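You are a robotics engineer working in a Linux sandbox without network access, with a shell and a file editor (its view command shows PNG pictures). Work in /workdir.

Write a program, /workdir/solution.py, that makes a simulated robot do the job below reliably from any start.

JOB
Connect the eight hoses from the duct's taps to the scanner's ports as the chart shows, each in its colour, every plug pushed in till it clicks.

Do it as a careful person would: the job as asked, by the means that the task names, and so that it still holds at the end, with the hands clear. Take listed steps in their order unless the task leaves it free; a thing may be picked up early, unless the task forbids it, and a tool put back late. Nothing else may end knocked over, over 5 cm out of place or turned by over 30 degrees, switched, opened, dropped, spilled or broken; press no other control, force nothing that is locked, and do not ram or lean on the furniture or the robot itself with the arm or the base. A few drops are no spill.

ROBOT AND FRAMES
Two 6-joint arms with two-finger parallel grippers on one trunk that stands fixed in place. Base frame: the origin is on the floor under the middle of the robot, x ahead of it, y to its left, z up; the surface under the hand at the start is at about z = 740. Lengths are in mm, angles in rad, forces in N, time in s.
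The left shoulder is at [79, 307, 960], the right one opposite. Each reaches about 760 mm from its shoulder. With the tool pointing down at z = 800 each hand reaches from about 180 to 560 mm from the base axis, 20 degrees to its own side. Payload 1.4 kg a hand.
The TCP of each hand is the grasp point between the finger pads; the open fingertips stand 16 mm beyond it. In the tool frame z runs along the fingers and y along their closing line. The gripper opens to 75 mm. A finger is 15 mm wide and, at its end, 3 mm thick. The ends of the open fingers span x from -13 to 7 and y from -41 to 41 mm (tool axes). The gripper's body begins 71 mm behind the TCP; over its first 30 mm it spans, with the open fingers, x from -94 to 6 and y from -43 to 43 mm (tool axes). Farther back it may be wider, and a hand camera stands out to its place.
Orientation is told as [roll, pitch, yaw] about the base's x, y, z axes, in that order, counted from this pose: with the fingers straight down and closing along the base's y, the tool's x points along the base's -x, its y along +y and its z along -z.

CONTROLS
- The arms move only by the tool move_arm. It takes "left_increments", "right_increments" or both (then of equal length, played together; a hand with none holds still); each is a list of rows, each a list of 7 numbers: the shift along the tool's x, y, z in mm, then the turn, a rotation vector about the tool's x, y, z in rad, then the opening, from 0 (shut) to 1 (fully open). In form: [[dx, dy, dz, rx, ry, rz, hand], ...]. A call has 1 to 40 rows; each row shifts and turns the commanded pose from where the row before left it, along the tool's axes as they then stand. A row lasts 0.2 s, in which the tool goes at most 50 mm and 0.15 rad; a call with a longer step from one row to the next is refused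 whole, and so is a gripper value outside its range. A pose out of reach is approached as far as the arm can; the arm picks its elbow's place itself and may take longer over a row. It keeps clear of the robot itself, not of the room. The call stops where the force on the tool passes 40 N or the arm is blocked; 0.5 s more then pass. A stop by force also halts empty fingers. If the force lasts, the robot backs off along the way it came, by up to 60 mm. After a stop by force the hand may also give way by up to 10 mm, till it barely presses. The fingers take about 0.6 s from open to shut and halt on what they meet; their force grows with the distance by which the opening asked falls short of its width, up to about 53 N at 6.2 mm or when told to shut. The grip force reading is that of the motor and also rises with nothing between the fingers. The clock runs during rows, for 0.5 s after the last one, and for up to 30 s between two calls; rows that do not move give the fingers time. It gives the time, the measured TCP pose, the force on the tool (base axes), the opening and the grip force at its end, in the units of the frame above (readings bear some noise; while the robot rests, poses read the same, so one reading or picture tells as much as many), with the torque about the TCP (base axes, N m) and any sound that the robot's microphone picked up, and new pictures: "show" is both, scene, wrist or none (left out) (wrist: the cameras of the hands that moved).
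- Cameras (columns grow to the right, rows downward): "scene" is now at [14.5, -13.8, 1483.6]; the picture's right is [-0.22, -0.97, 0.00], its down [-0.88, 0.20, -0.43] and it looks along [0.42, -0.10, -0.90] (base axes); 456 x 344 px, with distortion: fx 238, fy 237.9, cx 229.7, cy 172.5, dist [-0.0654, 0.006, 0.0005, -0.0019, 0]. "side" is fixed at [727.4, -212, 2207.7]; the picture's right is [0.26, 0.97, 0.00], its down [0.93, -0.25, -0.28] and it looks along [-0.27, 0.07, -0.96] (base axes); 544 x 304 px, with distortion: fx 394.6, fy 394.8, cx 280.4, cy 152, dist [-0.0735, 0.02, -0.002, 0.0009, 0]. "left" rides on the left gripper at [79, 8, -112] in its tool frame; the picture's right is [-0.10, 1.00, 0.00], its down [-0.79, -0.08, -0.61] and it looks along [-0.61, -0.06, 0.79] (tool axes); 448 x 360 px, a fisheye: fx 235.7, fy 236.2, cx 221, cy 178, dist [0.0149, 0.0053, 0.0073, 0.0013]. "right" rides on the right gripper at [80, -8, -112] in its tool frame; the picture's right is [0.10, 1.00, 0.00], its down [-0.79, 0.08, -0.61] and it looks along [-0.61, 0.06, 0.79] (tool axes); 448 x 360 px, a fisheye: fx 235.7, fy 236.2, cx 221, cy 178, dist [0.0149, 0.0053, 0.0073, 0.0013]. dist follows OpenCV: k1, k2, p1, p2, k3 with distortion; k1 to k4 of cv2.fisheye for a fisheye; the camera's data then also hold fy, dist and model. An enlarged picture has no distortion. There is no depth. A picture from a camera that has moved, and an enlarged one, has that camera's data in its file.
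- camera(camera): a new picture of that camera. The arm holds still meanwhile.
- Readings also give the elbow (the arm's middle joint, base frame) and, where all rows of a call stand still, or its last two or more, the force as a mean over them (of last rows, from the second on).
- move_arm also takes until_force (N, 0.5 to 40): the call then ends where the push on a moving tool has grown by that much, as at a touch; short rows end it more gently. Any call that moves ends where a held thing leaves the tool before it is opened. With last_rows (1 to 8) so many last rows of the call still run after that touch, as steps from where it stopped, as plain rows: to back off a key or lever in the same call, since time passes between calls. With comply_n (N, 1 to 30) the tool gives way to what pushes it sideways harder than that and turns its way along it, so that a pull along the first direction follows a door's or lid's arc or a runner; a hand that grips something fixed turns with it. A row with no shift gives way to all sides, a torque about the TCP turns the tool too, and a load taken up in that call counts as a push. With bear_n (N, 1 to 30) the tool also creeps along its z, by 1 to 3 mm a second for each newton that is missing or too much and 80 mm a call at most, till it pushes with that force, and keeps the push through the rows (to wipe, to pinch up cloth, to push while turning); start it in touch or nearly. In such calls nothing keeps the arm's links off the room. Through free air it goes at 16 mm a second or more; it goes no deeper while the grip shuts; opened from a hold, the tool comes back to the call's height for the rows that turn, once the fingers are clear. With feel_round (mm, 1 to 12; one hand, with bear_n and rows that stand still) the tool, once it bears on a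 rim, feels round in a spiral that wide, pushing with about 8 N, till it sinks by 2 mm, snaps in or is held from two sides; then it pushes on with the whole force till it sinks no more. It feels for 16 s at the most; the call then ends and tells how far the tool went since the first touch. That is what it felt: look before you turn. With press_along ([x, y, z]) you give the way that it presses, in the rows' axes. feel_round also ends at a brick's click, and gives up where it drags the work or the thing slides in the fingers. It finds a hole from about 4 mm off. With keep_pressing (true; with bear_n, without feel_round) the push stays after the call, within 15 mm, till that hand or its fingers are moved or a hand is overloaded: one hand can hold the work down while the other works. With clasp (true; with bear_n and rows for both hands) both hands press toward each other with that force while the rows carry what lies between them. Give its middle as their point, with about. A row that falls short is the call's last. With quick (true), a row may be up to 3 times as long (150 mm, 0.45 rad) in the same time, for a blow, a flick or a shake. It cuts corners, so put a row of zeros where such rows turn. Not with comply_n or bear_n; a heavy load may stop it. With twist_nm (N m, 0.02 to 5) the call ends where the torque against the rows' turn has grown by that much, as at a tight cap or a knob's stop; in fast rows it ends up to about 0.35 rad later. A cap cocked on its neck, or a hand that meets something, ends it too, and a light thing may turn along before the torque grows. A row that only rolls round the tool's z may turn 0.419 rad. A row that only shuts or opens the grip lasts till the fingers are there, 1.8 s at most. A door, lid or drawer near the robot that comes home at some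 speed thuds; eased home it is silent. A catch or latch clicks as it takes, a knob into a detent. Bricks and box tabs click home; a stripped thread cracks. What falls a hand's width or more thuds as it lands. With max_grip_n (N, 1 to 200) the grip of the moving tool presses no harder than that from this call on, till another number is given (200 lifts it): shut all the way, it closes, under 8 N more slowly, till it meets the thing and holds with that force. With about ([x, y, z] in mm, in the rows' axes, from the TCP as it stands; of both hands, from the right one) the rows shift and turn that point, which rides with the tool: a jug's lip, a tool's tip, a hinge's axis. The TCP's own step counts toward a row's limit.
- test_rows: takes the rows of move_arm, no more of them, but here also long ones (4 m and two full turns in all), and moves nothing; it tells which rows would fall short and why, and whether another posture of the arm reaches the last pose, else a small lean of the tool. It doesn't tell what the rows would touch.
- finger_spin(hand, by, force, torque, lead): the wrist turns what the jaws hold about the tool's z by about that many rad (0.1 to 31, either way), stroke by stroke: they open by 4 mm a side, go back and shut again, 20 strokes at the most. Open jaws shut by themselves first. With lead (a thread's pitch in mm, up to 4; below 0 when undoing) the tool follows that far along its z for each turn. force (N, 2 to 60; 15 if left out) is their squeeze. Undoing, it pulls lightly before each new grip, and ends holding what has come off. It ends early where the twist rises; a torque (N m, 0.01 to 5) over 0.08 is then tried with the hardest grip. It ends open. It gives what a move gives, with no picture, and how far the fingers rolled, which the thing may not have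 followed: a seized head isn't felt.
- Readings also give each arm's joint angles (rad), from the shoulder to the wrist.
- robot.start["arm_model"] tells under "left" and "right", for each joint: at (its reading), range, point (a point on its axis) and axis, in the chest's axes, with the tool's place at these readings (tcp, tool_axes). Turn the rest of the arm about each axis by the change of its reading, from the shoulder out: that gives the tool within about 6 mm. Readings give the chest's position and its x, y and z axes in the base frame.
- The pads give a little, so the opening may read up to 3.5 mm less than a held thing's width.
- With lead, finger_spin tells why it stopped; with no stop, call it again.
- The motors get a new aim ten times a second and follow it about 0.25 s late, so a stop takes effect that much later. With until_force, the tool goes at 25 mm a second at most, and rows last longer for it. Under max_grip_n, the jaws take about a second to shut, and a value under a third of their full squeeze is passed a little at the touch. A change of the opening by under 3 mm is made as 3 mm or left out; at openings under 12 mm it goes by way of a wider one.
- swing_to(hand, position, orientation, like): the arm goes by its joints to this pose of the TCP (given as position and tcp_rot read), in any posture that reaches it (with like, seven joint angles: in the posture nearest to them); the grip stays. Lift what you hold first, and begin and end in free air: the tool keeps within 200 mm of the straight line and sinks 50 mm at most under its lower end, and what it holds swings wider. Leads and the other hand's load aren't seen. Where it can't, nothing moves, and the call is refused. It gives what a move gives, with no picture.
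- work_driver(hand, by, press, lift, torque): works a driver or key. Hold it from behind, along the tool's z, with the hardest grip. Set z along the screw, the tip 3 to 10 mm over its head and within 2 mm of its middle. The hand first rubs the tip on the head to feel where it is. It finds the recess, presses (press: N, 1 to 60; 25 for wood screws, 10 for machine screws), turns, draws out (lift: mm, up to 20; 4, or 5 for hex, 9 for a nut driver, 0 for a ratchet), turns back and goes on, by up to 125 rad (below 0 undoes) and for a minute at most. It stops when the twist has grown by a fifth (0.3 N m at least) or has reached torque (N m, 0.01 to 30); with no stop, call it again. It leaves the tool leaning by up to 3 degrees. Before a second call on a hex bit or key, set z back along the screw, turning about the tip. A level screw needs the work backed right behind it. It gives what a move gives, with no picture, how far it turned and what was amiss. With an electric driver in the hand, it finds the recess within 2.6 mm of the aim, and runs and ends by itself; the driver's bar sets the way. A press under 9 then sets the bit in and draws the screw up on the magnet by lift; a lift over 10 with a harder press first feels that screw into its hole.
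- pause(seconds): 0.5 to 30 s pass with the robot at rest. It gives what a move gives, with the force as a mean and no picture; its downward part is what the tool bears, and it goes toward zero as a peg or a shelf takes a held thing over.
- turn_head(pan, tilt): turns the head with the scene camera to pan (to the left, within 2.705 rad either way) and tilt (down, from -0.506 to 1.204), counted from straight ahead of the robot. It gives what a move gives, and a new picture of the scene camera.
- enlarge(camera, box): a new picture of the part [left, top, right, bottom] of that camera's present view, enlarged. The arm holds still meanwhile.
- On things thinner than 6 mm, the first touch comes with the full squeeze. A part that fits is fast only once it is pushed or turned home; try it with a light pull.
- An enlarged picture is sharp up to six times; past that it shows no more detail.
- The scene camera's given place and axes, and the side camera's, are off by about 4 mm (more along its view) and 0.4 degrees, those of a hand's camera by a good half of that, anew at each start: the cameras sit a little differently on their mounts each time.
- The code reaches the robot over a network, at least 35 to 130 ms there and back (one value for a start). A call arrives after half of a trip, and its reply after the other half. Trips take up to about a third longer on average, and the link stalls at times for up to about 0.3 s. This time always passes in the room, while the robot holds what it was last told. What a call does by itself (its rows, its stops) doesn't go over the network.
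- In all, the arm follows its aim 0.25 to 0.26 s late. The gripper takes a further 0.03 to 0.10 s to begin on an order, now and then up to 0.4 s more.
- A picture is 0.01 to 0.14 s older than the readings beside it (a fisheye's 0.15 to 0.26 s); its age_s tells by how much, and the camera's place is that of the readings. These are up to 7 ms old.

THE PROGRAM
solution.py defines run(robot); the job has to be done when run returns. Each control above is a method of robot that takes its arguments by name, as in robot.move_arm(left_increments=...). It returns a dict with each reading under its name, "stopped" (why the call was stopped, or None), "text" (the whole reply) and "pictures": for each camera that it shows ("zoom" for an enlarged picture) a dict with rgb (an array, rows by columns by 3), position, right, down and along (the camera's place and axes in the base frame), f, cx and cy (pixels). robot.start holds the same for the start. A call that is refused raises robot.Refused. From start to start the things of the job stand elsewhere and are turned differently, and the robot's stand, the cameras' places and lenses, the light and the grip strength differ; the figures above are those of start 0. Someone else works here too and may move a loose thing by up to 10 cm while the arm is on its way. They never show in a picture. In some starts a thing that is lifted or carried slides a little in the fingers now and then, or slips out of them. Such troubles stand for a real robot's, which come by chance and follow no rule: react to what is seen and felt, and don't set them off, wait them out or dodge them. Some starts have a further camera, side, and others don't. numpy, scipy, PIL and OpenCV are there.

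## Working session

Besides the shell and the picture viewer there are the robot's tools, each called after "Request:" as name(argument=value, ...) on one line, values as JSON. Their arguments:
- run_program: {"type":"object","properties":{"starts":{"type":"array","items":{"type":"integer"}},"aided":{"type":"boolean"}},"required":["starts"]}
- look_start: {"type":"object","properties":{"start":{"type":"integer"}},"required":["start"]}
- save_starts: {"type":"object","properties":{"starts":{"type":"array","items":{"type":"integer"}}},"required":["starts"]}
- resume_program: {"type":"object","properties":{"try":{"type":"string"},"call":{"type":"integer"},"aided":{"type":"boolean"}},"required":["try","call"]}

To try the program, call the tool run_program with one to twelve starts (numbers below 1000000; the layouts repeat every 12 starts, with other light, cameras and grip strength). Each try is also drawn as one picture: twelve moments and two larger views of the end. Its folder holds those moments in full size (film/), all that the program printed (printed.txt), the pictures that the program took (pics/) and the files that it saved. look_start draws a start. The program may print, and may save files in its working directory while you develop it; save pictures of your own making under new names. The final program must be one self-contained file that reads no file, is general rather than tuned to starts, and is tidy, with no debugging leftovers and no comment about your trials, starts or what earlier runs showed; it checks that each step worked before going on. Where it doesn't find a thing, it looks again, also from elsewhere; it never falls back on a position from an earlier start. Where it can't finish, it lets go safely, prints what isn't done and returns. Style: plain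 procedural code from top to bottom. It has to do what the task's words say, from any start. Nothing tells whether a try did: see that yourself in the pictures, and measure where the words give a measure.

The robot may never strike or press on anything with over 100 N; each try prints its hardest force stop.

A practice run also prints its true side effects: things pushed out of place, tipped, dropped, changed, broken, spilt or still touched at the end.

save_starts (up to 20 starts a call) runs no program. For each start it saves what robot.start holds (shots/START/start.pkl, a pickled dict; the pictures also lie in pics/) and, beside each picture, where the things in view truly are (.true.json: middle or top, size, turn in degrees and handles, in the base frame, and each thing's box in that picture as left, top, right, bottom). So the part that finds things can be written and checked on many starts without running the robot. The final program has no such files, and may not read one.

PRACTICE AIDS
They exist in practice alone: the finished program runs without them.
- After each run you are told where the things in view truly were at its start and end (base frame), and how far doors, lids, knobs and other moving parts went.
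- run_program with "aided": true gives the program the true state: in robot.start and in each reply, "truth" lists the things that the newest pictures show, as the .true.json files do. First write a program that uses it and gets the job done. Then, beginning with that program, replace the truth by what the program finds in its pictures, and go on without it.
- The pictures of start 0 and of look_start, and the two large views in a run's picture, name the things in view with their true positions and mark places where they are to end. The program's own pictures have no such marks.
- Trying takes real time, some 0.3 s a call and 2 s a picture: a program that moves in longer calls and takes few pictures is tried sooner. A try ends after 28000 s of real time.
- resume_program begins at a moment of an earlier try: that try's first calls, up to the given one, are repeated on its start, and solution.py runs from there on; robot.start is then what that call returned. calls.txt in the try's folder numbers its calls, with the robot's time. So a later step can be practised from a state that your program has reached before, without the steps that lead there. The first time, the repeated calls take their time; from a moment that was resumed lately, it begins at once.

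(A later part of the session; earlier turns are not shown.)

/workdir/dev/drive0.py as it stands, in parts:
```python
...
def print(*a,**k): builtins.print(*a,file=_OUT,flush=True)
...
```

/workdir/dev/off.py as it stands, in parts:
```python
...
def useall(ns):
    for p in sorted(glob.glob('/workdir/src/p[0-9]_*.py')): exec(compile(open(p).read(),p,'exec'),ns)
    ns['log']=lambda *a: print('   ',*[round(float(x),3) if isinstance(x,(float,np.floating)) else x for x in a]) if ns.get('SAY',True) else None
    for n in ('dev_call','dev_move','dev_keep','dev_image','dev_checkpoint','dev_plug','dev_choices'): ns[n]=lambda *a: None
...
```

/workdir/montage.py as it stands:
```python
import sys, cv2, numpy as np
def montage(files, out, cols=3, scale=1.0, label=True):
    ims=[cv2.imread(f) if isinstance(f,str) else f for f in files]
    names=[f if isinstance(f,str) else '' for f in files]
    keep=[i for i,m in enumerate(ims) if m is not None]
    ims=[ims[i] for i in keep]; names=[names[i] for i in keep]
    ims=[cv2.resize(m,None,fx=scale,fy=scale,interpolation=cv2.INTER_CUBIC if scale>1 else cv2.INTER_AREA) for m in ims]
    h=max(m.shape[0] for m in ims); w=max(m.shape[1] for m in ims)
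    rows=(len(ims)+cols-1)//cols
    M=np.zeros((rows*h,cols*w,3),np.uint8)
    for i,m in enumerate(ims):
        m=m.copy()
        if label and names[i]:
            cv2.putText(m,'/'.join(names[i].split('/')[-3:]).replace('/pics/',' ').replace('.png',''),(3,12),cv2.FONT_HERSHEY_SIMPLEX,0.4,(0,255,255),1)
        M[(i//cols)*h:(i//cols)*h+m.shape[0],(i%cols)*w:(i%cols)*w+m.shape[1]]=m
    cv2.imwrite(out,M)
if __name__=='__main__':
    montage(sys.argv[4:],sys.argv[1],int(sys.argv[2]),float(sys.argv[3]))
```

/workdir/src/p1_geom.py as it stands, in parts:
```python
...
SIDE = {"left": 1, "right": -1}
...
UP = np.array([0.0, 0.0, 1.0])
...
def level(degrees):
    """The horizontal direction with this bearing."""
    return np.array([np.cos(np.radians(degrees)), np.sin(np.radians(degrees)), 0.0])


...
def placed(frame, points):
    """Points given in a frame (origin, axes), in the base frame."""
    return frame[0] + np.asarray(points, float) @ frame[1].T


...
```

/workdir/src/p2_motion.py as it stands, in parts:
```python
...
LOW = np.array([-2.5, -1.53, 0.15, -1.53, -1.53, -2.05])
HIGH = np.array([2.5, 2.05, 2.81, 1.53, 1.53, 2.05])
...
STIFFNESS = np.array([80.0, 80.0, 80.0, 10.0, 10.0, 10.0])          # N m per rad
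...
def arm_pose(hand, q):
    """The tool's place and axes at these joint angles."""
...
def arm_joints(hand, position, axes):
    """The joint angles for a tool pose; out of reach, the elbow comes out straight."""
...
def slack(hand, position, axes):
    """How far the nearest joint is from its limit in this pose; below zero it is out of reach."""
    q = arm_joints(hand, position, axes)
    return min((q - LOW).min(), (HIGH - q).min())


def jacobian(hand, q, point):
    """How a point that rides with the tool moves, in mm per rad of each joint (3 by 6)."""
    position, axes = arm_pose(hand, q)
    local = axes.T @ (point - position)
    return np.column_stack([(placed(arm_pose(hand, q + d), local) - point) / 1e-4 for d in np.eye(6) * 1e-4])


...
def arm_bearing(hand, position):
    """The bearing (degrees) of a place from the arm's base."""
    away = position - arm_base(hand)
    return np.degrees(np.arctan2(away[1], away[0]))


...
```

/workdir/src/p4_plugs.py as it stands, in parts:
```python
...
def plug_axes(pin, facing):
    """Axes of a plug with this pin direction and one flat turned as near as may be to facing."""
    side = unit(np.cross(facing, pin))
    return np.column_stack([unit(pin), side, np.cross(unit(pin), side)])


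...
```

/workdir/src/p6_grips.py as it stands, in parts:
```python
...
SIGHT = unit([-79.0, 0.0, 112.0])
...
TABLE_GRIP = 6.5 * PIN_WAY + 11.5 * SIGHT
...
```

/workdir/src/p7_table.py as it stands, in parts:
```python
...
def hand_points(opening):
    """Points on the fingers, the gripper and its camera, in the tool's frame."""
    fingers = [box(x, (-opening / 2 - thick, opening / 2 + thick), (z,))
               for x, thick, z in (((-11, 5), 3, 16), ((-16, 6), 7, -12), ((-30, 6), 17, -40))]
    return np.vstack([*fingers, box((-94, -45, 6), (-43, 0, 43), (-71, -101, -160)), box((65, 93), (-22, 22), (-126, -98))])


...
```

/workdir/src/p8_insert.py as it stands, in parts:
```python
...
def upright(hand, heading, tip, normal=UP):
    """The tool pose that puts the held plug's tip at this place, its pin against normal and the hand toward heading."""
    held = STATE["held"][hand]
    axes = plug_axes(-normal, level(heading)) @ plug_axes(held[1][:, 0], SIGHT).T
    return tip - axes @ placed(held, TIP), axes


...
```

Request:
run_program(starts=[0,3,4,9], aided=true)

```text
start 0: the program ran to its end; ended at 272 s after 206 calls; force stops 6, the hardest at 58 N; side effects: red test hose a is still touched; red test hose b is still touched; red test hose is still touched; picture: runs/031_start0/film.png
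truly, at the start (base frame, mm): red test hose middle [361.0, 207.0, 744.0]; red hose plug middle [313.0, 116.0, 747.0], turned 165.0 degrees; red hose plug middle [354.0, 104.0, 747.0], turned 164.0 degrees; red test hose middle [519.0, 147.0, 744.0]; red hose plug middle [442.0, 79.0, 747.0], turned 143.0 degrees; red hose plug middle [476.0, 54.0, 747.0], turned 143.0 degrees; red test hose middle [452.0, 288.0, 744.0]; red hose plug middle [477.0, 189.0, 747.0], turned -153.0 degrees; red hose plug middle [516.0, 208.0, 747.0], turned -153.0 degrees; red test hose middle [552.0, 238.0, 745.0]; red hose plug middle [591.0, 142.0, 747.0], turned -147.0 degrees; red hose plug middle [630.0, 171.0, 747.0], turned -143.0 degrees; blue test hose middle [347.0, -593.0, 744.0]; blue hose plug middle [300.0, -502.0, 747.0], turned 16.0 degrees; blue hose plug middle [340.0, -490.0, 747.0], turned 16.0 degrees; blue test hose middle [416.0, -480.0, 744.0]
truly, at the end (base frame, mm): red test hose middle [472.0, -61.0, 894.0]; red hose plug middle [387.0, -45.0, 790.0], turned 40.0 degrees; red hose plug middle [555.0, -95.0, 856.0], turned 42.0 degrees; red test hose middle [490.0, -102.0, 976.0]; red hose plug middle [554.0, -54.0, 860.0], turned -40.0 degrees; red hose plug middle [386.0, -144.0, 982.0], turned -25.0 degrees; red test hose middle [452.0, 288.0, 744.0]; red hose plug middle [478.0, 189.0, 747.0], turned -154.0 degrees; red hose plug middle [517.0, 209.0, 747.0], turned -152.0 degrees; red test hose middle [546.0, 235.0, 744.0]; red hose plug middle [585.0, 140.0, 747.0], turned -144.0 degrees; red hose plug middle [630.0, 171.0, 747.0], turned -140.0 degrees; blue test hose middle [347.0, -593.0, 744.0]; blue hose plug middle [300.0, -502.0, 747.0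], turned 16.0 degrees; blue hose plug middle [340.0, -490.0, 747.0], turned 16.0 degrees; blue test hose middle [416.0, -480.0, 744.0]
('C', '5', 'red') the plug does not click into hole 5
('C', '5', 'red') an arm was held up
('C', '5', 'red') an arm was held up
1 done

start 3: the program ran to its end; ended at 667 s after 484 calls; force stops 1, the hardest at 40 N; side effects: none; picture: runs/031_start3/film.png
truly, at the start (base frame, mm): red test hose middle [278.0, 264.0, 744.0]; red hose plug middle [293.0, 163.0, 747.0], turned -159.0 degrees; red hose plug middle [332.0, 177.0, 747.0], turned -160.0 degrees; red test hose middle [415.0, 199.0, 744.0]; red hose plug middle [451.0, 103.0, 747.0], turned -147.0 degrees; red hose plug middle [486.0, 125.0, 747.0], turned -147.0 degrees; red test hose middle [495.0, 337.0, 744.0]; red hose plug middle [464.0, 240.0, 747.0], turned 175.0 degrees; red hose plug middle [506.0, 234.0, 747.0], turned 175.0 degrees; red test hose middle [563.0, 312.0, 744.0]; red hose plug middle [563.0, 211.0, 747.0], turned -169.0 degrees; red hose plug middle [593.0, 215.0, 747.0], turned -174.0 degrees; blue test hose middle [344.0, -445.0, 744.0]; blue hose plug middle [299.0, -353.0, 747.0], turned 14.0 degrees; blue hose plug middle [340.0, -343.0, 747.0], turned 14.0 degrees; blue test hose middle [460.0, -414.0, 744.0]
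truly, at the end (base frame, mm): red test hose middle [470.0, -5.0, 891.0]; red hose plug middle [387.0, 5.0, 790.0], turned 43.0 degrees; red hose plug middle [555.0, -45.0, 856.0], turned 41.0 degrees; red test hose middle [415.0, 199.0, 744.0]; red hose plug middle [451.0, 103.0, 747.0], turned -147.0 degrees; red hose plug middle [486.0, 125.0, 747.0], turned -147.0 degrees; red test hose middle [465.0, -67.0, 903.0]; red hose plug middle [555.0, -5.0, 856.0], turned 58.0 degrees; red hose plug middle [387.0, -121.0, 790.0], turned -28.0 degrees; red test hose middle [460.0, 32.0, 911.0]; red hose plug middle [555.0, 35.0, 856.0], turned 49.0 degrees; red hose plug middle [387.0, 47.0, 790.0], turned -16.0 degrees; blue test hose middle [472.0, -195.0, 886.0]; blue hose plug middle [387.0, -205.0, 790.0], turned 141.0 degrees; blue hose plug middle [555.0, -155.0, 856.0], turned 140.0 degrees; blue test hose middle [466.0, -143.0, 885.0]
('A', '3', 'red') no red plug can be taken
('A', '3', 'red') no red plug can be taken
('A', '3', 'red') no red plug can be taken
('F', '4', 'blue') an arm was held up
('H', '6', 'blue') no blue plug can be taken
('H', '6', 'blue') no blue plug can be taken
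('H', '6', 'blue') no blue plug can be taken
6 done

start 4: the program ran to its end; ended at 679 s after 501 calls; force stops 0; side effects: blue test hose a is still touched; blue test hose b is still touched; blue test hose is still touched; picture: runs/031_start4/film.png
truly, at the start (base frame, mm): red test hose middle [457.0, 271.0, 745.0]; red hose plug middle [406.0, 182.0, 747.0], turned 162.0 degrees; red hose plug middle [446.0, 168.0, 747.0], turned 163.0 degrees; red test hose middle [298.0, 310.0, 744.0]; red hose plug middle [279.0, 209.0, 747.0], turned -179.0 degrees; red hose plug middle [321.0, 210.0, 747.0], turned -179.0 degrees; red test hose middle [499.0, 329.0, 744.0]; red hose plug middle [488.0, 227.0, 747.0], turned -174.0 degrees; red hose plug middle [532.0, 232.0, 747.0], turned -173.0 degrees; red test hose middle [646.0, 301.0, 744.0]; red hose plug middle [637.0, 199.0, 747.0], turned -173.0 degrees; red hose plug middle [679.0, 204.0, 747.0], turned -173.0 degrees; blue test hose middle [276.0, -393.0, 744.0]; blue hose plug middle [312.0, -297.0, 747.0], turned -32.0 degrees; blue hose plug middle [348.0, -319.0, 747.0], turned -32.0 degrees; blue test hose middle [389.0, -457.0, 744.0]
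truly, at the end (base frame, mm): red test hose middle [466.0, -20.0, 904.0]; red hose plug middle [555.0, 45.0, 856.0], turned 59.0 degrees; red hose plug middle [387.0, -71.0, 790.0], turned -24.0 degrees; red test hose middle [470.0, 44.0, 887.0]; red hose plug middle [387.0, 55.0, 791.0], turned 44.0 degrees; red hose plug middle [555.0, 5.0, 856.0], turned 42.0 degrees; red test hose middle [449.0, 168.0, 744.0]; red hose plug middle [546.0, 197.0, 747.0], turned -63.0 degrees; red hose plug middle [536.0, 217.0, 747.0], turned -72.0 degrees; red test hose middle [459.0, 84.0, 911.0]; red hose plug middle [555.0, 85.0, 856.0], turned 51.0 degrees; red hose plug middle [387.0, 97.0, 790.0], turned -17.0 degrees; blue test hose middle [462.0, -101.0, 899.0]; blue hose plug middle [555.0, -105.0, 856.0], turned 138.0 degrees; blue hose plug middle [387.0, -155.0, 790.0], turned -161.0 degrees; blue test hose middle [464.0, -85.0, 898.0]
('A', '3', 'red') no red plug can be taken
('A', '3', 'red') no red plug can be taken
('A', '3', 'red') no red plug can be taken
('G', '8', 'blue') the hanging plug is not in view
('G', '8', 'blue') the hanging plug is not in view
('G', '8', 'blue') the hanging plug is not in view
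5 done

start 9: the program ran to its end; ended at 592 s after 396 calls; force stops 0; side effects: blue test hose a is still touched; blue test hose is still touched; picture: runs/031_start9/film.png
truly, at the start (base frame, mm): red test hose middle [294.0, 406.0, 744.0]; red hose plug middle [300.0, 303.0, 747.0], turned -165.0 degrees; red hose plug middle [341.0, 314.0, 747.0], turned -165.0 degrees; red test hose middle [413.0, 427.0, 744.0]; red hose plug middle [401.0, 325.0, 747.0], turned -175.0 degrees; red hose plug middle [443.0, 329.0, 747.0], turned -175.0 degrees; red test hose middle [533.0, 333.0, 748.0]; red hose plug middle [467.0, 262.0, 748.0], turned -48.0 degrees; red hose plug middle [495.0, 241.0, 747.0], turned -18.0 degrees; red test hose middle [579.0, 315.0, 744.0]; red hose plug middle [622.0, 224.0, 747.0], turned -142.0 degrees; red hose plug middle [656.0, 244.0, 747.0], turned -143.0 degrees; blue test hose middle [373.0, -323.0, 744.0]; blue hose plug middle [308.0, -244.0, 747.0], turned 29.0 degrees; blue hose plug middle [344.0, -224.0, 747.0], turned 28.0 degrees; blue test hose middle [409.0, -424.0, 746.0]
truly, at the end (base frame, mm): red test hose middle [457.0, 74.0, 910.0]; red hose plug middle [555.0, 55.0, 856.0], turned 41.0 degrees; red hose plug middle [387.0, 105.0, 790.0], turned -18.0 degrees; red test hose middle [474.0, 22.0, 902.0]; red hose plug middle [555.0, 95.0, 856.0], turned 56.0 degrees; red hose plug middle [387.0, -21.0, 790.0], turned -21.0 degrees; red test hose middle [481.0, 143.0, 864.0]; red hose plug middle [555.0, 135.0, 856.0], turned 138.0 degrees; red hose plug middle [387.0, 147.0, 790.0], turned 157.0 degrees; red test hose middle [579.0, 315.0, 744.0]; red hose plug middle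 [622.0, 224.0, 747.0], turned -142.0 degrees; red hose plug middle [656.0, 244.0, 747.0], turned -143.0 degrees; blue test hose middle [352.0, -335.0, 744.0]; blue hose plug middle [309.0, -246.0, 747.0], turned 13.0 degrees; blue hose plug middle [330.0, -234.0, 747.0], turned 22.0 degrees; blue test hose middle [422.0, 16.0, 1133.0]
('A', '3', 'red') the plug is not where it was seen
('A', '3', 'red') the plug is not where it was seen
('A', '3', 'red') the plug is not where it was seen
('E', '7', 'blue') the fingers did not close on the plug
('E', '7', 'blue') an arm was held up
('E', '7', 'blue') the hanging plug is not in view
3 done
```

```bash
cd /workdir; cat > dev/sum.py <<'EOF'
import sys,re,glob
for d in sys.argv[1:]:
    L=open(d+'/out.txt').read().split('\n'); print('##',d); cur=''
    for l in L:
        t=l[12:]; n=l[:4].strip()
        if t.startswith('======'):
            if cur: print(cur)
            cur=n+' '+''.join(re.findall(r"'(\w)'",t))+':'
        elif t.startswith('choices'): cur+=' S'
        elif t.startswith('near'): cur+=' n'
        elif t.startswith('lying'): cur+='l'
        elif t.startswith('  hangs at'): cur+=' H'
        elif t.startswith('hanging'): cur+='h'
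        elif t.startswith('faults'): cur+=' f'+'/'.join(re.findall(r'\d\.\d+',t))
        elif t.startswith('ENTER'): w=t.split(); cur+=' %s%s'%(w[2],'+' if w[-1]=='True' else '-')
        elif t.startswith('SEAT'): w=t.split(); cur+=' %s@%s'%(w[2],w[3])
        elif t.startswith('LOST'): cur+=' LOST(%s)'%n
        elif t.startswith('TROUBLE'): cur+=' !%s[%s]'%(n,t[8:])
        elif t.startswith('NOTE'): cur+=' <%s>'%t[5:]
        elif '!!' in t and ('stopped' in t or 'thud' in t):
            cur+=' (%s %s)'%(n,' '.join(k for k in ('thud','blocked','left the tool','force','body') if k in t))
    print(cur)
EOF
python3 dev/sum.py runs/031_start*
```

```text
## runs/031_start0
13 D2: S nllh Hhhhh f0.46/0.43 D+ 2+ D@27 2@32
84 C5: S nllllh Hhhhhh f1.12/0.78h Hhhhhh f0.98/0.93 C+ 5- 5+ C@27 (194 force) (196 force) (198 force) (200 force) !201[the plug does not click into hole 5]
202 C5: (203 force) !203[an arm was held up] (204 blocked)
204 C5: (205 force) !205[an arm was held up] (206 blocked)
## runs/031_start3
13 D2: S nllh Hhhhh f0.46/0.63 D+ 2+ D@27 2@27
78 C5: S nlllh Hhhhh f0.51/0.68 C+ 5+ C@27 5@32
151 B1: S nllh Hhhhhh f0.54/0.64 B+ 1+ B@27 1@32
222 A3: S !227[no red plug can be taken]
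227 A3: S !232[no red plug can be taken]
232 A3: S !237[no red plug can be taken]
237 E7: S nllllh Hhhh f0.22/0.53 E+ 7+ E@27 7@27
305 F4: S nl (316 force) !316[an arm was held up]
316 F4: S nllll (339 thud)h Hhhh f0.34/0.78 F+ 4+ F@27 4@27
388 G8: S nlllh Hhhhh f0.77/0.53 G+ 8+ G@27 8@27
469 H6: S !474[no blue plug can be taken]
474 H6: S !479[no blue plug can be taken]
479 H6: S !484[no blue plug can be taken]
## runs/031_start4
13 D2: S nllllh Hhhh f0.54/0.24 D+ 2+ D@27 2@27
86 C5: S nlllh Hhhhhhh f0.66/0.94 C+ 5+ C@27 5@32
164 B1: S nllllh Hhhhhh f0.62/0.73 B- B+ 1+ B@27 1@32
256 A3: S !261[no red plug can be taken]
261 A3: S !266[no red plug can be taken]
266 A3: S !271[no red plug can be taken]
271 E7: S nllllh Hhhhhhhh f0.69/0.7 E+ 7+ E@27 7@32
348 F4: S nllllh Hhhh f0.31/0.7 F+ 4+ F@27 4@32
419 G8: S nllllh Hhhh f0.51/1.04h Hhhh !470[the hanging plug is not in view]
471 G8:h Hhhhhh !490[the hanging plug is not in view]
491 G8: !500[the hanging plug is not in view]
## runs/031_start9
13 D2: S nllh Hhhhhh f0.56/0.68 D+ 2+ D@27 2@27
82 C5: S nllh Hhhhh f0.56/1.02h Hhhhhh f0.58/0.71 C+ 5- 5+ C@27 5@27
190 B1: S nllh Hhhhh f1.99/0.7h Hhhhhh f1.1/0.71h Hhhhh f0.48/0.68 B+ 1+ B@27 1@27
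295 A3: S n !303[the plug is not where it was seen]
303 A3: S n !314[the plug is not where it was seen]
314 A3: S n !325[the plug is not where it was seen]
325 E7: S nllll LOST(345) !345[the fingers did not close on the plug]
345 E7: (346 left the tool) S nllll (369 thud)h Hhhh (381 left the tool) !381[an arm was held up]
382 E7: LOST(382)h Hhhh !395[the hanging plug is not in view]
```

```bash
cd /workdir; awk '$1>=158 && $1<=206' runs/031_start0/out.txt | grep -v track | cut -c1-210
```

```text
 158  218.2 watch l C s 0.91 ahead 2.3 left -0.2 h -3.6 view 1.5 -0.1 lean 0.8 held [19.3 -0.4 37.5]
 158  218.2 ENTER left C 0 3.11 True
 159  218.2 held r [ 385. -151.  886.] pin 8.8 y 0.4 dep 12.3 th 60.8 side 0.2 roll -29 mis 0.08 q 0.88 w 13.0
 160  218.2 find r 5 s 0.97 ahead -15.8 left 10.0 h 58.7 view 1.8 7.3 lean 4.0 off [ 7.8 18.2 21. ] [ 4.4 -2.9 -2.3]
 162  223.1 watch r 5 s 0.85 ahead -11.3 left 0.4 h 17.8 view -3.5 -0.2 lean 0.9 held [22.5  0.1 27.4]
 164  224.5 watch r 5 s 0.79 ahead -3.5 left -0.2 h 7.3 view -0.1 -0.5 lean 0.3 held [22.1 -0.  27.9]
 164  224.5 TRY r 5 ahead -3.5 left -0.2 h 7.3 skew 6 cam 12
 165  226.2    slide 2.0 [-4.1  0.1 -0. ]
 166  226.9    slide 3.5 [-4.  -0.1 -0.1]
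 167  227.7    slide 5.0 [-3.9 -0.2 -0.3]
 168  228.5    slide 6.5 [-3.1 -0.3 -0.5]
 169  229.2    slide 8.0 [-1.4 -0.1 -0.5]
 170  230.0    slide 9.5 [ 0.6  0.1 -0.8]
 171  230.8    slide 11.0 [ 2.   0.2 -0.9]
 173  232.3 watch r 5 s 0.79 ahead 1.0 left -0.1 h 0.4 view 1.1 -0.2 lean 1.0 held [22.4 -0.1 27.8]
 173  232.3 ENTER right 5 0 -0.611 False
 175  234.6 held r [ 384. -164.  873.] pin 8.7 y 0.3 dep 12.3 th 60.6 side -0.4 roll -28 mis 0.07 q 0.85 w 13.0
 176  234.6 find r 5 s 0.98 ahead -18.5 left 1.6 h 44.9 view -2.8 -0.1 lean 1.3 off [ 8.6 14.4 22.5] [ 3.9 -2.9 -2.2]
 178  239.0 watch r 5 s 0.91 ahead -11.2 left -3.6 h 20.9 view -2.6 -4.4 lean 0.6 held [22.4  0.  27.8]
 180  240.7 watch r 5 s 0.84 ahead -5.4 left -0.6 h 8.2 view -1.6 -0.9 lean 0.1 held [22.5  0.4 27.9]
 180  240.7 TRY r 5 ahead -5.4 left -0.6 h 8.2 skew 3 cam 13
 181  242.3    slide 2.0 [-5.   0.  -1.4]
 182  243.1    slide 3.5 [-4.9 -0.3 -1.6]
 183  243.9    slide 5.0 [-3.6 -0.3 -2.6]
 184  244.6    slide 6.5 [-3.3 -0.4 -3.1]
 185  245.4    slide 8.0 [-3.3 -0.2 -3.6]
 187  247.0 watch r 5 s 0.82 ahead -3.9 left -0.6 h -2.9 view -5.4 -0.3 lean 1.7 held [22.3  0.  28. ]
 187  247.0 ENTER right 5 0 3.586 True
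 187  247.0   press 27 extra 0.0
 188  247.0   !! move_arm ['heard: snap']
 188  249.6 SEAT left C 27
 188  249.6   press 27 extra 0.33
 190  252.0 watch r 5 s 0.84 ahead 0.8 left -0.6 h -9.0 view -3.9 -0.1 lean 2.3 held [22.3  0.2 27.8]
 190  252.0   press 32 extra 0.33
 193  254.7 held r [ 382. -162.  818.] pin 8.5 y 0.5 dep 11.7 th 64.0 side -0.5 roll -30 mis 0.05 q 0.78 w 12.8
 193  254.7 watch r 5 s 0.83 ahead 0.0 left -0.6 h -9.8 view -5.2 -0.1 lean 5.0 held [23.1  0.3 25.6]
 193  254.7   press 38 extra 0.36
 194  254.7   !! move_arm ['stopped in row 5 (right hand): the force on the tool passed its limit at 46 N (the readings are from after the stop); the commanded pose is now the measured one']
 195  258.1 watch r 5 s 0.81 ahead -0.3 left -0.7 h -9.7 view -5.5 -0.1 lean 5.2 held [23.2  0.2 25.3]
 195  258.1   press 44 extra 0.36
 196  258.1   !! move_arm ['stopped in row 3 (right hand): the force on the tool passed its limit at 48 N (the readings are from after the stop); the commanded pose is now the measured one']
 197  259.6 watch r 5 s 0.84 ahead -0.4 left -0.8 h -9.7 view -5.6 -0.2 lean 5.5 held [22.9  0.2 25.3]
 197  259.6   press 50 extra 0.36
 198  259.6   !! move_arm ['stopped in row 3 (right hand): the force on the tool passed its limit at 56 N (the readings are from after the stop); the commanded pose is now the measured one']
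 199  261.0 watch r 5 s 0.84 ahead -0.1 left -0.6 h -9.7 view -5.4 -0.1 lean 4.9 held [22.8  0.2 25.6]
 199  261.0   press 50 extra 0.36
 200  261.0   !! move_arm ['stopped in row 3 (right hand): the force on the tool passed its limit at 58 N (the readings are from after the stop); the commanded pose is now the measured one']
 201  262.4 watch r 5 s 0.84 ahead -0.1 left -0.7 h -9.8 view -5.4 -0.1 lean 4.6 held [22.6  0.1 25.5]
 201  262.4 TROUBLE the plug does not click into hole 5
 202  264.9   move l [ 549.  -46. 1000.] err [  -1.5    0.9 -121.1] [5.4 8.1 0.1] sag [  1 -30 -30  30   2   1] F [10.0, -6.2, -25.2]
 202  264.9   move r [ 372. -168. 1000.] err [  0.8  -0.7 -11.3] [-0.9  1.7  0.2] sag [  4 -10  -5  -8  -4   1] F [0.7, 0.2, -2.6]
 202  264.9 ====== ('C', '5', 'red')
 202  264.9 checkpoint
 203  264.9   !! move_arm ['stopped in row 5 (left hand): the force on the tool passed its limit at 42 N (the readings are from after the stop); the commanded pose is now the measured one']
 203  266.3   move l [ 420.  107. 1059.] err [ 128.5 -149.5 -185.9] [ 2.3  1.9 10.5] sag [  1 -30 -30  30   2   1] F [-0.4, 0.0, -5.8]
 203  266.3   move r [ 363. -104. 1052.] err [ 10.2 -51.4 -52.9] [ -0.2   2.2 -22.4] sag [  4 -10  -5  -8  -4   1] F [0.4, 0.4, 0.1]
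 203  266.3 TROUBLE an arm was held up
 204  266.3   !! move_arm ['stopped in row 7 (left hand): the arm was blocked; the commanded pose is now the measured one']
 204  268.4   move l [ 548.  -42. 1000.] err [  -1.2   -0.6 -120.4] [ 7.1  9.7 -0.2] sag [  1 -30 -30  30   2   1] F [-3.9, 3.0, -3.8]
 204  268.4 ====== ('C', '5', 'red')
 204  268.4 checkpoint
 205  268.4   !! move_arm ['stopped in row 5 (left hand): the force on the tool passed its limit at 41 N (the readings are from after the stop); the commanded pose is now the measured one']
 205  269.9   move l [ 420.  107. 1059.] err [ 128.1 -147.7 -182.1] [3.3 4.  6.8] sag [  1 -30 -30  30   2   1] F [-1.9, 0.3, -4.9]
 205  269.9   move r [ 363. -104. 1052.] err [  8.4 -40.4 -39.1] [ -0.4   1.  -17.6] sag [  4 -10  -5  -8  -4   1] F [0.7, 0.3, 1.7]
 205  269.9 TROUBLE an arm was held up
 206  269.9   !! move_arm ['stopped in row 7 (left hand): the arm was blocked; the commanded pose is now the measured one']
 206  272.1   move l [ 548.  -41. 1000.] err [  -3.3    1.1 -122.4] [ 8.9 10.9  0.1] sag [  1 -30 -30  30   2   1] F [-3.5, 2.0, -1.9]
```

View /workdir/runs/031_start0/film.png

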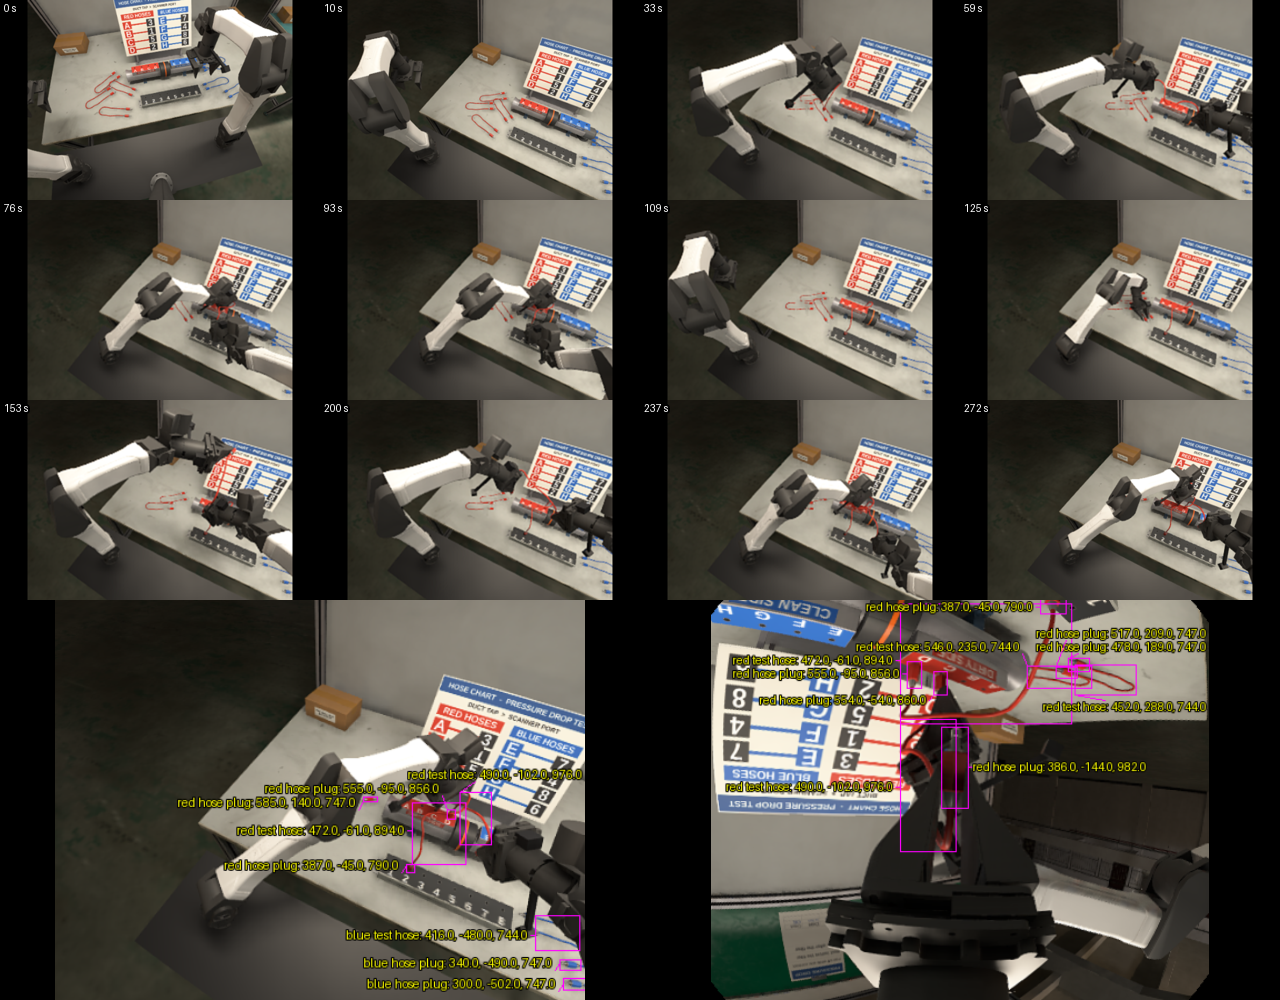

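```bash
cd /workdir; cat > dev/o11.py <<'EOF'
from off import *
ns={}; useall(ns); globals().update(ns)
def cmd(hand,tip,heading,th,force,share,xs=0):
    pin=np.array([np.sin(np.radians(th)),0,np.cos(np.radians(th))]); ns['STATE']['held']={hand:(TABLE_GRIP+SIGHT,plug_axes(pin,SIGHT))}
    p,R=upright(hand,-SIDE[hand]*heading,np.array(tip,float)); q=arm_joints(hand,p,R)
    if slack(hand,p,R)<0.03: return None
    F=force*(share*level(-SIDE[hand]*heading)+xs*level(0)-UP); lead=jacobian(hand,q,np.array(tip,float)).T@F/1000/STIFFNESS
    pc,Rc=arm_pose(hand,q+lead); P=placed((pc,Rc),hand_points(14))
    return P[:,0].min(), min((q+lead-LOW).min(),(HIGH-q-lead).min()), np.linalg.norm(pc-p), lead
for hand,tip in (('right',(283,-66,772)),('right',(283,102,772)),('right',(291,-136,772)),('left',(283,-192,772)),('left',(283,-24,772)),('right',(343,-171,772)),('right',(387,-171,772))):
    print(hand,tip,'bearing %.0f'%abs(arm_bearing(hand,np.array(tip))))
    for th in (54,40,30,20):
        print('  th',th,' | '.join('h%d '%h+' '.join('%4.0f%s'%(c[0],'!' if c[1]<0 else ' ') if c else '  -- ' for c in [cmd(hand,tip,h,th,30,s) for s in (0,0.3,0.5)]) for h in (30,42,55,70,85)))
EOF
cd dev; python3 o11.py
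```

```text
right (283, -66, 772) bearing 46
  th 54 h30   39    69    92  | h42   44    79   104  | h55   60    97   124  | h70   94   130   154  | h85  149   175   188 
  th 40 h30   59    94   120  | h42   71   107   134  | h55   91   128   155  | h70  125   161   185  | h85  167   190   204 
  th 30 h30   84   121   149  | h42   98   134   162  | h55  119   155   181  | h70  150   185   208  | h85  181   204   218 
  th 20 h30  115   153   183  | h42  128   165   193  | h55  147   182   208  | h70  176   208   228  | h85  196   218   232 
right (283, 102, 772) bearing 61
  th 54 h30   64    88   106  | h42   76    99   116  | h55   93   116   134  | h70  119   144   161  | h85  154   174   185 
  th 40 h30   78   107   130  | h42   92   119   140  | h55  114   139   157  | h70  144   168   185  | h85  173   191   202 
  th 30 h30   98   130   155  | h42  112   141   163  | h55  134   159   178  | h70  164   187   203  | h85  188   204   213 
  th 20 h30  124   157   184  | h42  137   166   189  | h55  157   182   201  | h70  184   206   221  | h85  202   216   224 
right (291, -136, 772) bearing 35
  th 54 h30   --    --    --  | h42   --    --    --  | h55   54!   96   125  | h70  106   137   159  | h85  179   192   199 
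  th 40 h30   50    93   124  | h42   63   106   138  | h55   87   129   159  | h70  129   165   190  | h85  181   199   209 
  th 30 h30   81   125   158  | h42   95   138   171  | h55  118   159   189  | h70  153   190   215  | h85  189   210   222 
  th 20 h30  117   161   194  | h42  130   172   204  | h55  150   190   220  | h70  179   215   236  | h85  202   224   238 
left (283, -192, 772) bearing 66
  th 54 h30   69    96   116  | h42   84   106   124  | h55  103   123   139  | h70  131   150   163  | h85  160   175   183 
  th 40 h30   83   115   138  | h42   99   125   145  | h55  121   143   160  | h70  152   171   185  | h85  178   191   199 
  th 30 h30  103   136   162  | h42  117   146   167  | h55  139   162   180  | h70  170   188   201  | h85  192   203   209 
  th 20 h30  128   163   190  | h42  141   170   193  | h55  161   184   201  | h70  189   205   218  | h85  206   214   219 
left (283, -24, 772) bearing 55
  th 54 h30   56    81    99  | h42   65    91   111  | h55   80   109   129  | h70  107   138   158  | h85  147   173   186 
  th 40 h30   72   102   124  | h42   85   114   136  | h55  105   134   156  | h70  135   165   185  | h85  169   190   203 
  th 30 h30   93   126   151  | h42  107   138   161  | h55  128   157   179  | h70  158   186   206  | h85  184   204   216 
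  th 20 h30  121   155   181  | h42  133   165   189  | h55  153   182   204  | h70  180   207   224  | h85  199   217   228 
right (343, -171, 772) bearing 25
  th 54 h30   51    98   132  | h42   69   114   146  | h55  105   143   170  | h70  166   191   209  | h85  242   248   251 
  th 40 h30   88   136   171  | h42  106   151   185  | h55  136   176   206  | h70  184   215   236  | h85  239   250   256 
  th 30 h30  124   172   208  | h42  140   185   219  | h55  165   207   237  | h70  204   238   260  | h85  243   257   266 
  th 20 h30  163   210   246  | h42  176   221   255  | h55  197   238   268  | h70  228   262   283  | h85  252   269   279 
right (387, -171, 772) bearing 22
  th 54 h30   88   136   170  | h42  109   153   184  | h55  146   183   209  | h70  207   231   248  | h85  282   287   290 
  th 40 h30  128   176   212  | h42  147   192   225  | h55  177   217   246  | h70  226   256   276  | h85  281   291   296 
  th 30 h30  165   212   248  | h42  181   226   260  | h55  206   247   276  | h70  246   278   299  | h85  285   298   305 
  th 20 h30  204   251   287  | h42  217   262   295  | h55  238   279   308  | h70  269   302   324  | h85  294   308   317 
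```

```bash
cd /workdir; grep -l test_rows dev/*.py; for f in $(grep -l test_rows dev/e*.py | tail -2); do echo "## $f"; cat $f | head -40; done; grep -l "body" runs/*/out.txt runs/*/printed.txt
```

```text
dev/e10.py
dev/e9.py
## dev/e10.py
import re
def probe(h,*poses):
    p0,R0=arm_pose(h,STATE['aim'][h]); rows=[]
    for p,R in poses:
        p=np.array(p,float); rows.append([*map(float,R0.T@(p-p0)),*map(float,turn_vector(R0.T@R)),0.2]); p0,R0=p,R
    t=LINK['robot'].test_rows(**{h+'_increments':rows})['text']
    m=re.search(r"row (\d+): ([^;]*); short by ([\d.]+)",t)
    return 'ok' if not m else (m.group(1),m.group(2)[-12:],float(m.group(3)))
def limit(h,a,b,R):
    a=np.array(a,float); b=np.array(b,float); lo,hi=0,1; why=None
    for _ in range(6):
        s=(lo+hi)/2; r=probe(h,([400,a[1],1000],R),(a,R),(a+s*(b-a),R))
        if r=='ok': lo=s
        else: hi=s; why=r
    return np.round(a+lo*(b-a)),why
def run(robot):
    begin(robot); park('left','right'); h='right'
    log('top',limit(h,[200,0,1000],[200,0,800],tool_axes(0,0)))
    log('top fingers',limit(h,[140,0,1000],[140,0,700],tool_axes(90,0)))
    for z in (759,800,850): log('vertical h0 z',z,limit(h,[400,-100,z],[150,-100,z],tool_axes(0,0)))
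    for y in (-100,-200,-300,-400,-450,-500): log('pick y',y,limit(h,[350,y,759],[130,y,759],tool_axes(-90,-35)))
    for hd in (0,30,45,60,75):
        for z,t in ((795,55),(740,55),(760,40),(795,48)): log('insert',hd,z,t,limit(h,[400,-100,z],[200,-100,z],tool_axes(hd,t)))
    for y in (-200,-260): log('insert y',y,limit(h,[400,y,795],[200,y,795],tool_axes(55,55)))
## dev/e9.py
def run(robot):
    begin(robot)
    park('left','right')
    pic=turn_head(0,0.95); rig=spot_rig(pic)
    for b,z in (((-41,16,0,171),40),((-41,16,-171,0),40),((141,178,39,191),108),((141,178,-191,-39),108)):
        close_up('scene',placed(rig,corners(b,z,15)))
    close_up('scene',placed(rig,[[280,-230,80],[280,230,80],[440,-230,360],[440,230,360]]))
    for s in (1,-1):
        for xb in ((-130,130),(100,360)):
            close_up('scene',placed(rig,corners((*xb,*sorted((s*180,s*500))),8)))
    move({h:(placed(rig,[40,SIDE[h]*330,150]),tool_axes(SIDE[h]*60,-30)) for h in SIDE})
    for w in (75,30,0):
        for h in SIDE:
            grip(h,w)
            close_up(h,placed(pose(h),[[-5,-w/2-12,16],[-5,w/2+12,16]]))
    h='left'
    p=np.array([350,300,950.]); R=tool_axes(-20,50)
    call('swing_to',hand=h,position=p.tolist(),orientation=Rotation.from_matrix(R@np.diag([-1.,1,-1])).as_euler('xyz').tolist())
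    STATE['aim'][h]=arm_joints(h,p,R); log('lag',np.round(1000*(STATE['aim'][h]-joints(h))))
    for d in ([0,0,20],[0,0,-20],[0,15,0],[0,-15,0],[10,0,0],[-10,0,0],[0,0,3],[0,0,-3]):
        p=p+d; move({h:(p,R)})
    for x in (250,280,310):
        for hd in (0,30,45):
            p0,R0=pose('right'); p=np.array([x,-100,795.]); R=tool_axes(hd,55); p0,R0=arm_pose('right',STATE['aim']['right'])
            r=call('test_rows',right_increments=[[*map(float,R0.T@(p-p0)),*map(float,turn_vector(R0.T@R)),0.2]]); log(x,hd)
runs/010_start0/out.txt
runs/013_start24/out.txt
runs/013_start25/out.txt
runs/013_start26/out.txt
runs/013_start27/out.txt
runs/013_start28/out.txt
runs/013_start29/out.txt
runs/013_start30/out.txt
runs/013_start31/out.txt
runs/013_start32/out.txt
runs/013_start33/out.txt
runs/013_start34/out.txt
runs/013_start35/out.txt
runs/014_start2/out.txt
runs/018_start0/out.txt
```

```bash
cd /workdir; python3 montage.py tmp/m.png 2 1.5 shots/8/pics/000_scene.png $(ls shots/8/pics/000_side.png shots/2/pics/000_side.png start0/pics/000_side.png 2>/dev/null | head -1) shots/8/pics/000_left.png shots/8/pics/000_right.png
```

```text
(no output)
```

View /workdir/tmp/m.png

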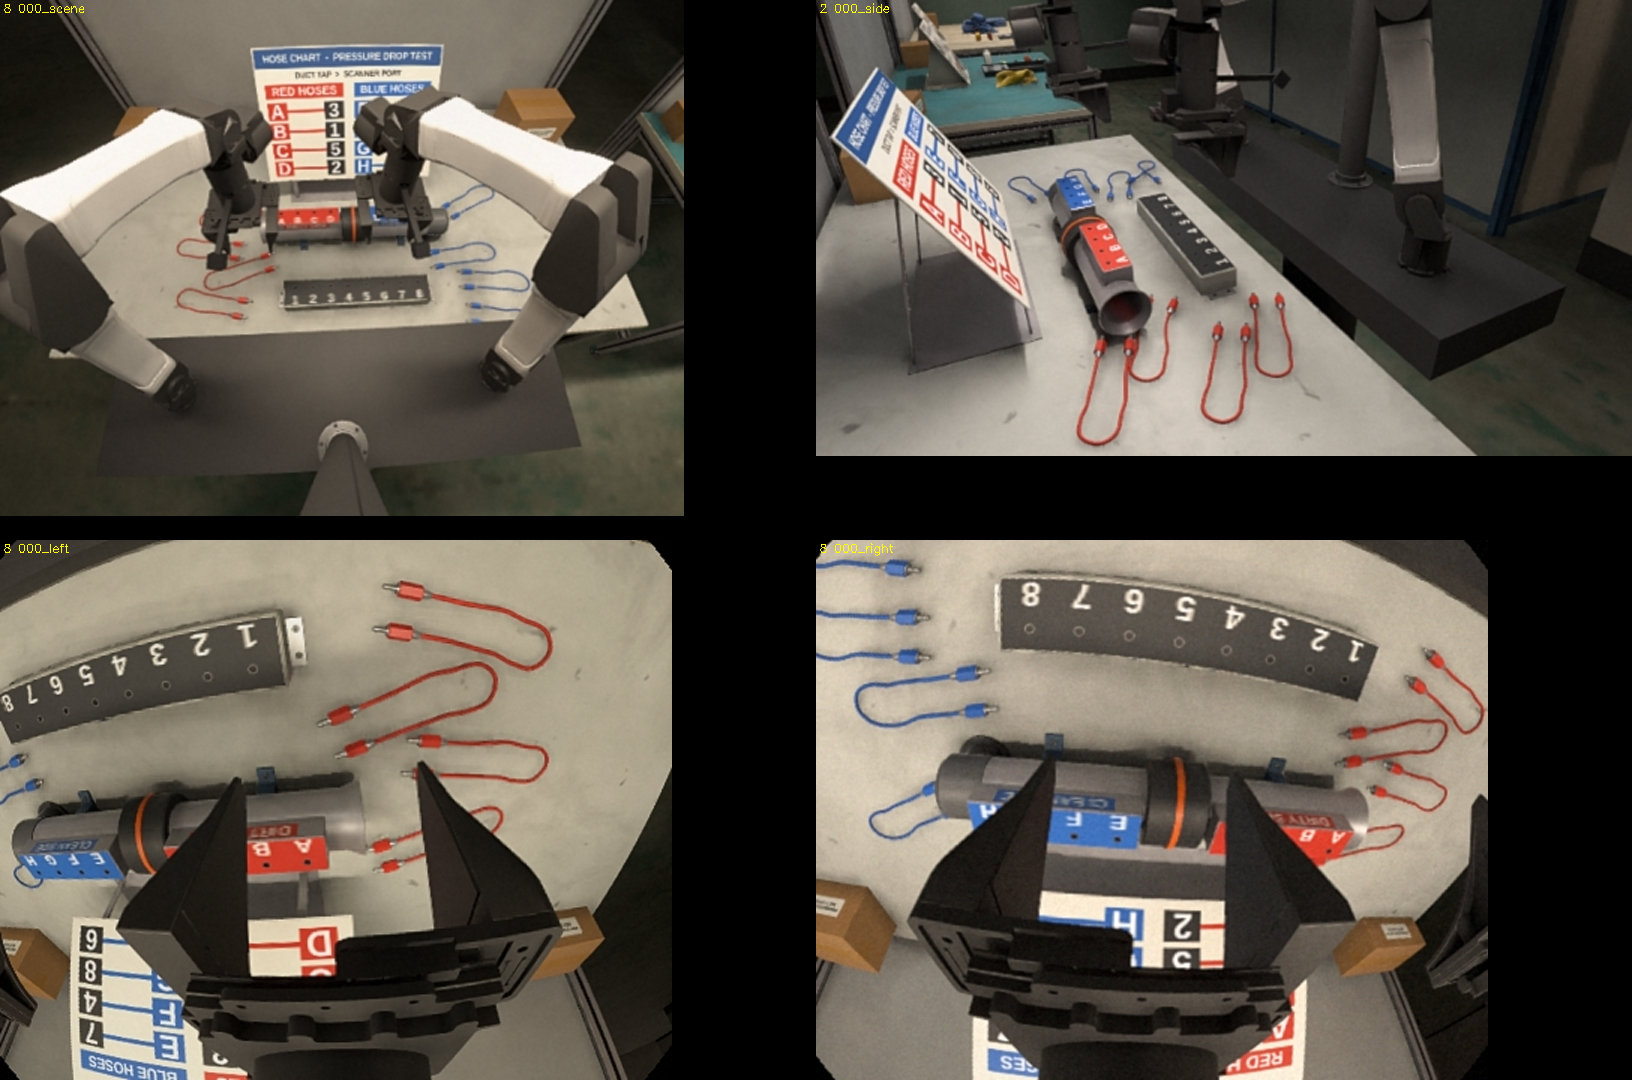

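```bash
cd /workdir; grep -v "!!" runs/014_start2/out.txt | cut -c1-150 | head -45; grep -h body runs/018_start0/out.txt | cut -c1-300
```

```text
   1    3.2 top (array([ 200.,    0., 1000.]), ('1', 'he shoulder)', 93.0))
   1    3.2 top fingers (array([ 140.,    0., 1000.]), ('1', 'he shoulder)', 83.0))
   1    3.2 vertical h0 z 759 (array([ 400., -100.,  759.]), ('1', 'he shoulder)', 33.0))
   1    3.2 vertical h0 z 800 (array([ 400., -100.,  800.]), ('1', 'he shoulder)', 33.0))
   1    3.2 vertical h0 z 850 (array([ 400., -100.,  850.]), ('1', 'he shoulder)', 33.0))
   1    3.2 pick y -100 (array([ 226., -100.,  759.]), ('3', "robot's body", 4.0))
   1    3.2 pick y -200 (array([ 226., -200.,  759.]), ('3', "robot's body", 4.0))
   1    3.2 pick y -300 (array([ 350., -300.,  759.]), ('1', 'he shoulder)', 109.0))
   1    3.2 pick y -400 (array([ 350., -400.,  759.]), ('1', 'he shoulder)', 103.0))
   1    3.2 pick y -450 (array([ 350., -450.,  759.]), ('1', 'he shoulder)', 96.0))
   1    3.2 pick y -500 (array([ 350., -500.,  759.]), ('1', 'he shoulder)', 97.0))
   1    3.2 insert 0 795 55 (array([ 322., -100.,  795.]), ('3', "robot's body", 6.0))
   1    3.2 insert 0 740 55 (array([ 303., -100.,  740.]), ('3', "robot's body", 4.0))
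   1    3.2 insert 0 760 40 (array([ 319., -100.,  760.]), ('3', "robot's body", 4.0))
   1    3.2 insert 0 795 48 (array([ 322., -100.,  795.]), ('3', "robot's body", 5.0))
   1    3.2 insert 30 795 55 (array([ 303., -100.,  795.]), ('3', "robot's body", 5.0))
   1    3.2 insert 30 740 55 (array([ 284., -100.,  740.]), ('3', "robot's body", 6.0))
   1    3.2 insert 30 760 40 (array([ 297., -100.,  760.]), ('3', "robot's body", 6.0))
   1    3.2 insert 30 795 48 (array([ 303., -100.,  795.]), ('3', "robot's body", 3.0))
   1    3.2 insert 45 795 55 (array([ 278., -100.,  795.]), ('3', "robot's body", 5.0))
   1    3.2 insert 45 740 55 (array([ 266., -100.,  740.]), ('3', "robot's body", 5.0))
   1    3.2 insert 45 760 40 (array([ 272., -100.,  760.]), ('3', "robot's body", 5.0))
   1    3.2 insert 45 795 48 (array([ 275., -100.,  795.]), ('3', "robot's body", 5.0))
   1    3.2 insert 60 795 55 (array([ 247., -100.,  795.]), ('3', "robot's body", 4.0))
   1    3.2 insert 60 740 55 (array([ 244., -100.,  740.]), ('3', 'he shoulder)', 5.0))
   1    3.2 insert 60 760 40 (array([ 244., -100.,  760.]), ('3', "robot's body", 4.0))
   1    3.2 insert 60 795 48 (array([ 244., -100.,  795.]), ('3', "robot's body", 6.0))
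   1    3.2 insert 75 795 55 (array([ 238., -100.,  795.]), ('3', "robot's body", 5.0))
   1    3.2 insert 75 740 55 (array([ 234., -100.,  740.]), ('3', "robot's body", 4.0))
   1    3.2 insert 75 760 40 (array([ 234., -100.,  760.]), ('3', "robot's body", 5.0))
   1    3.2 insert 75 795 48 (array([ 238., -100.,  795.]), ('3', "robot's body", 4.0))
   1    3.2 insert y -200 (array([ 269., -200.,  795.]), ('3', 'he shoulder)', 6.0))
   1    3.2 insert y -260 (array([ 259., -260.,  795.]), ('3', "robot's body", 3.0))
  76  100.3   !! move_arm ["right hand out of reach, approached as far as the arm can: row 8 (row 8: the arm would meet the robot's body; short by 18.0 mm and 0.052 rad)", 'stopped in row 9 (right hand): the arm was blocked; the commanded pose is now the measured one']
```

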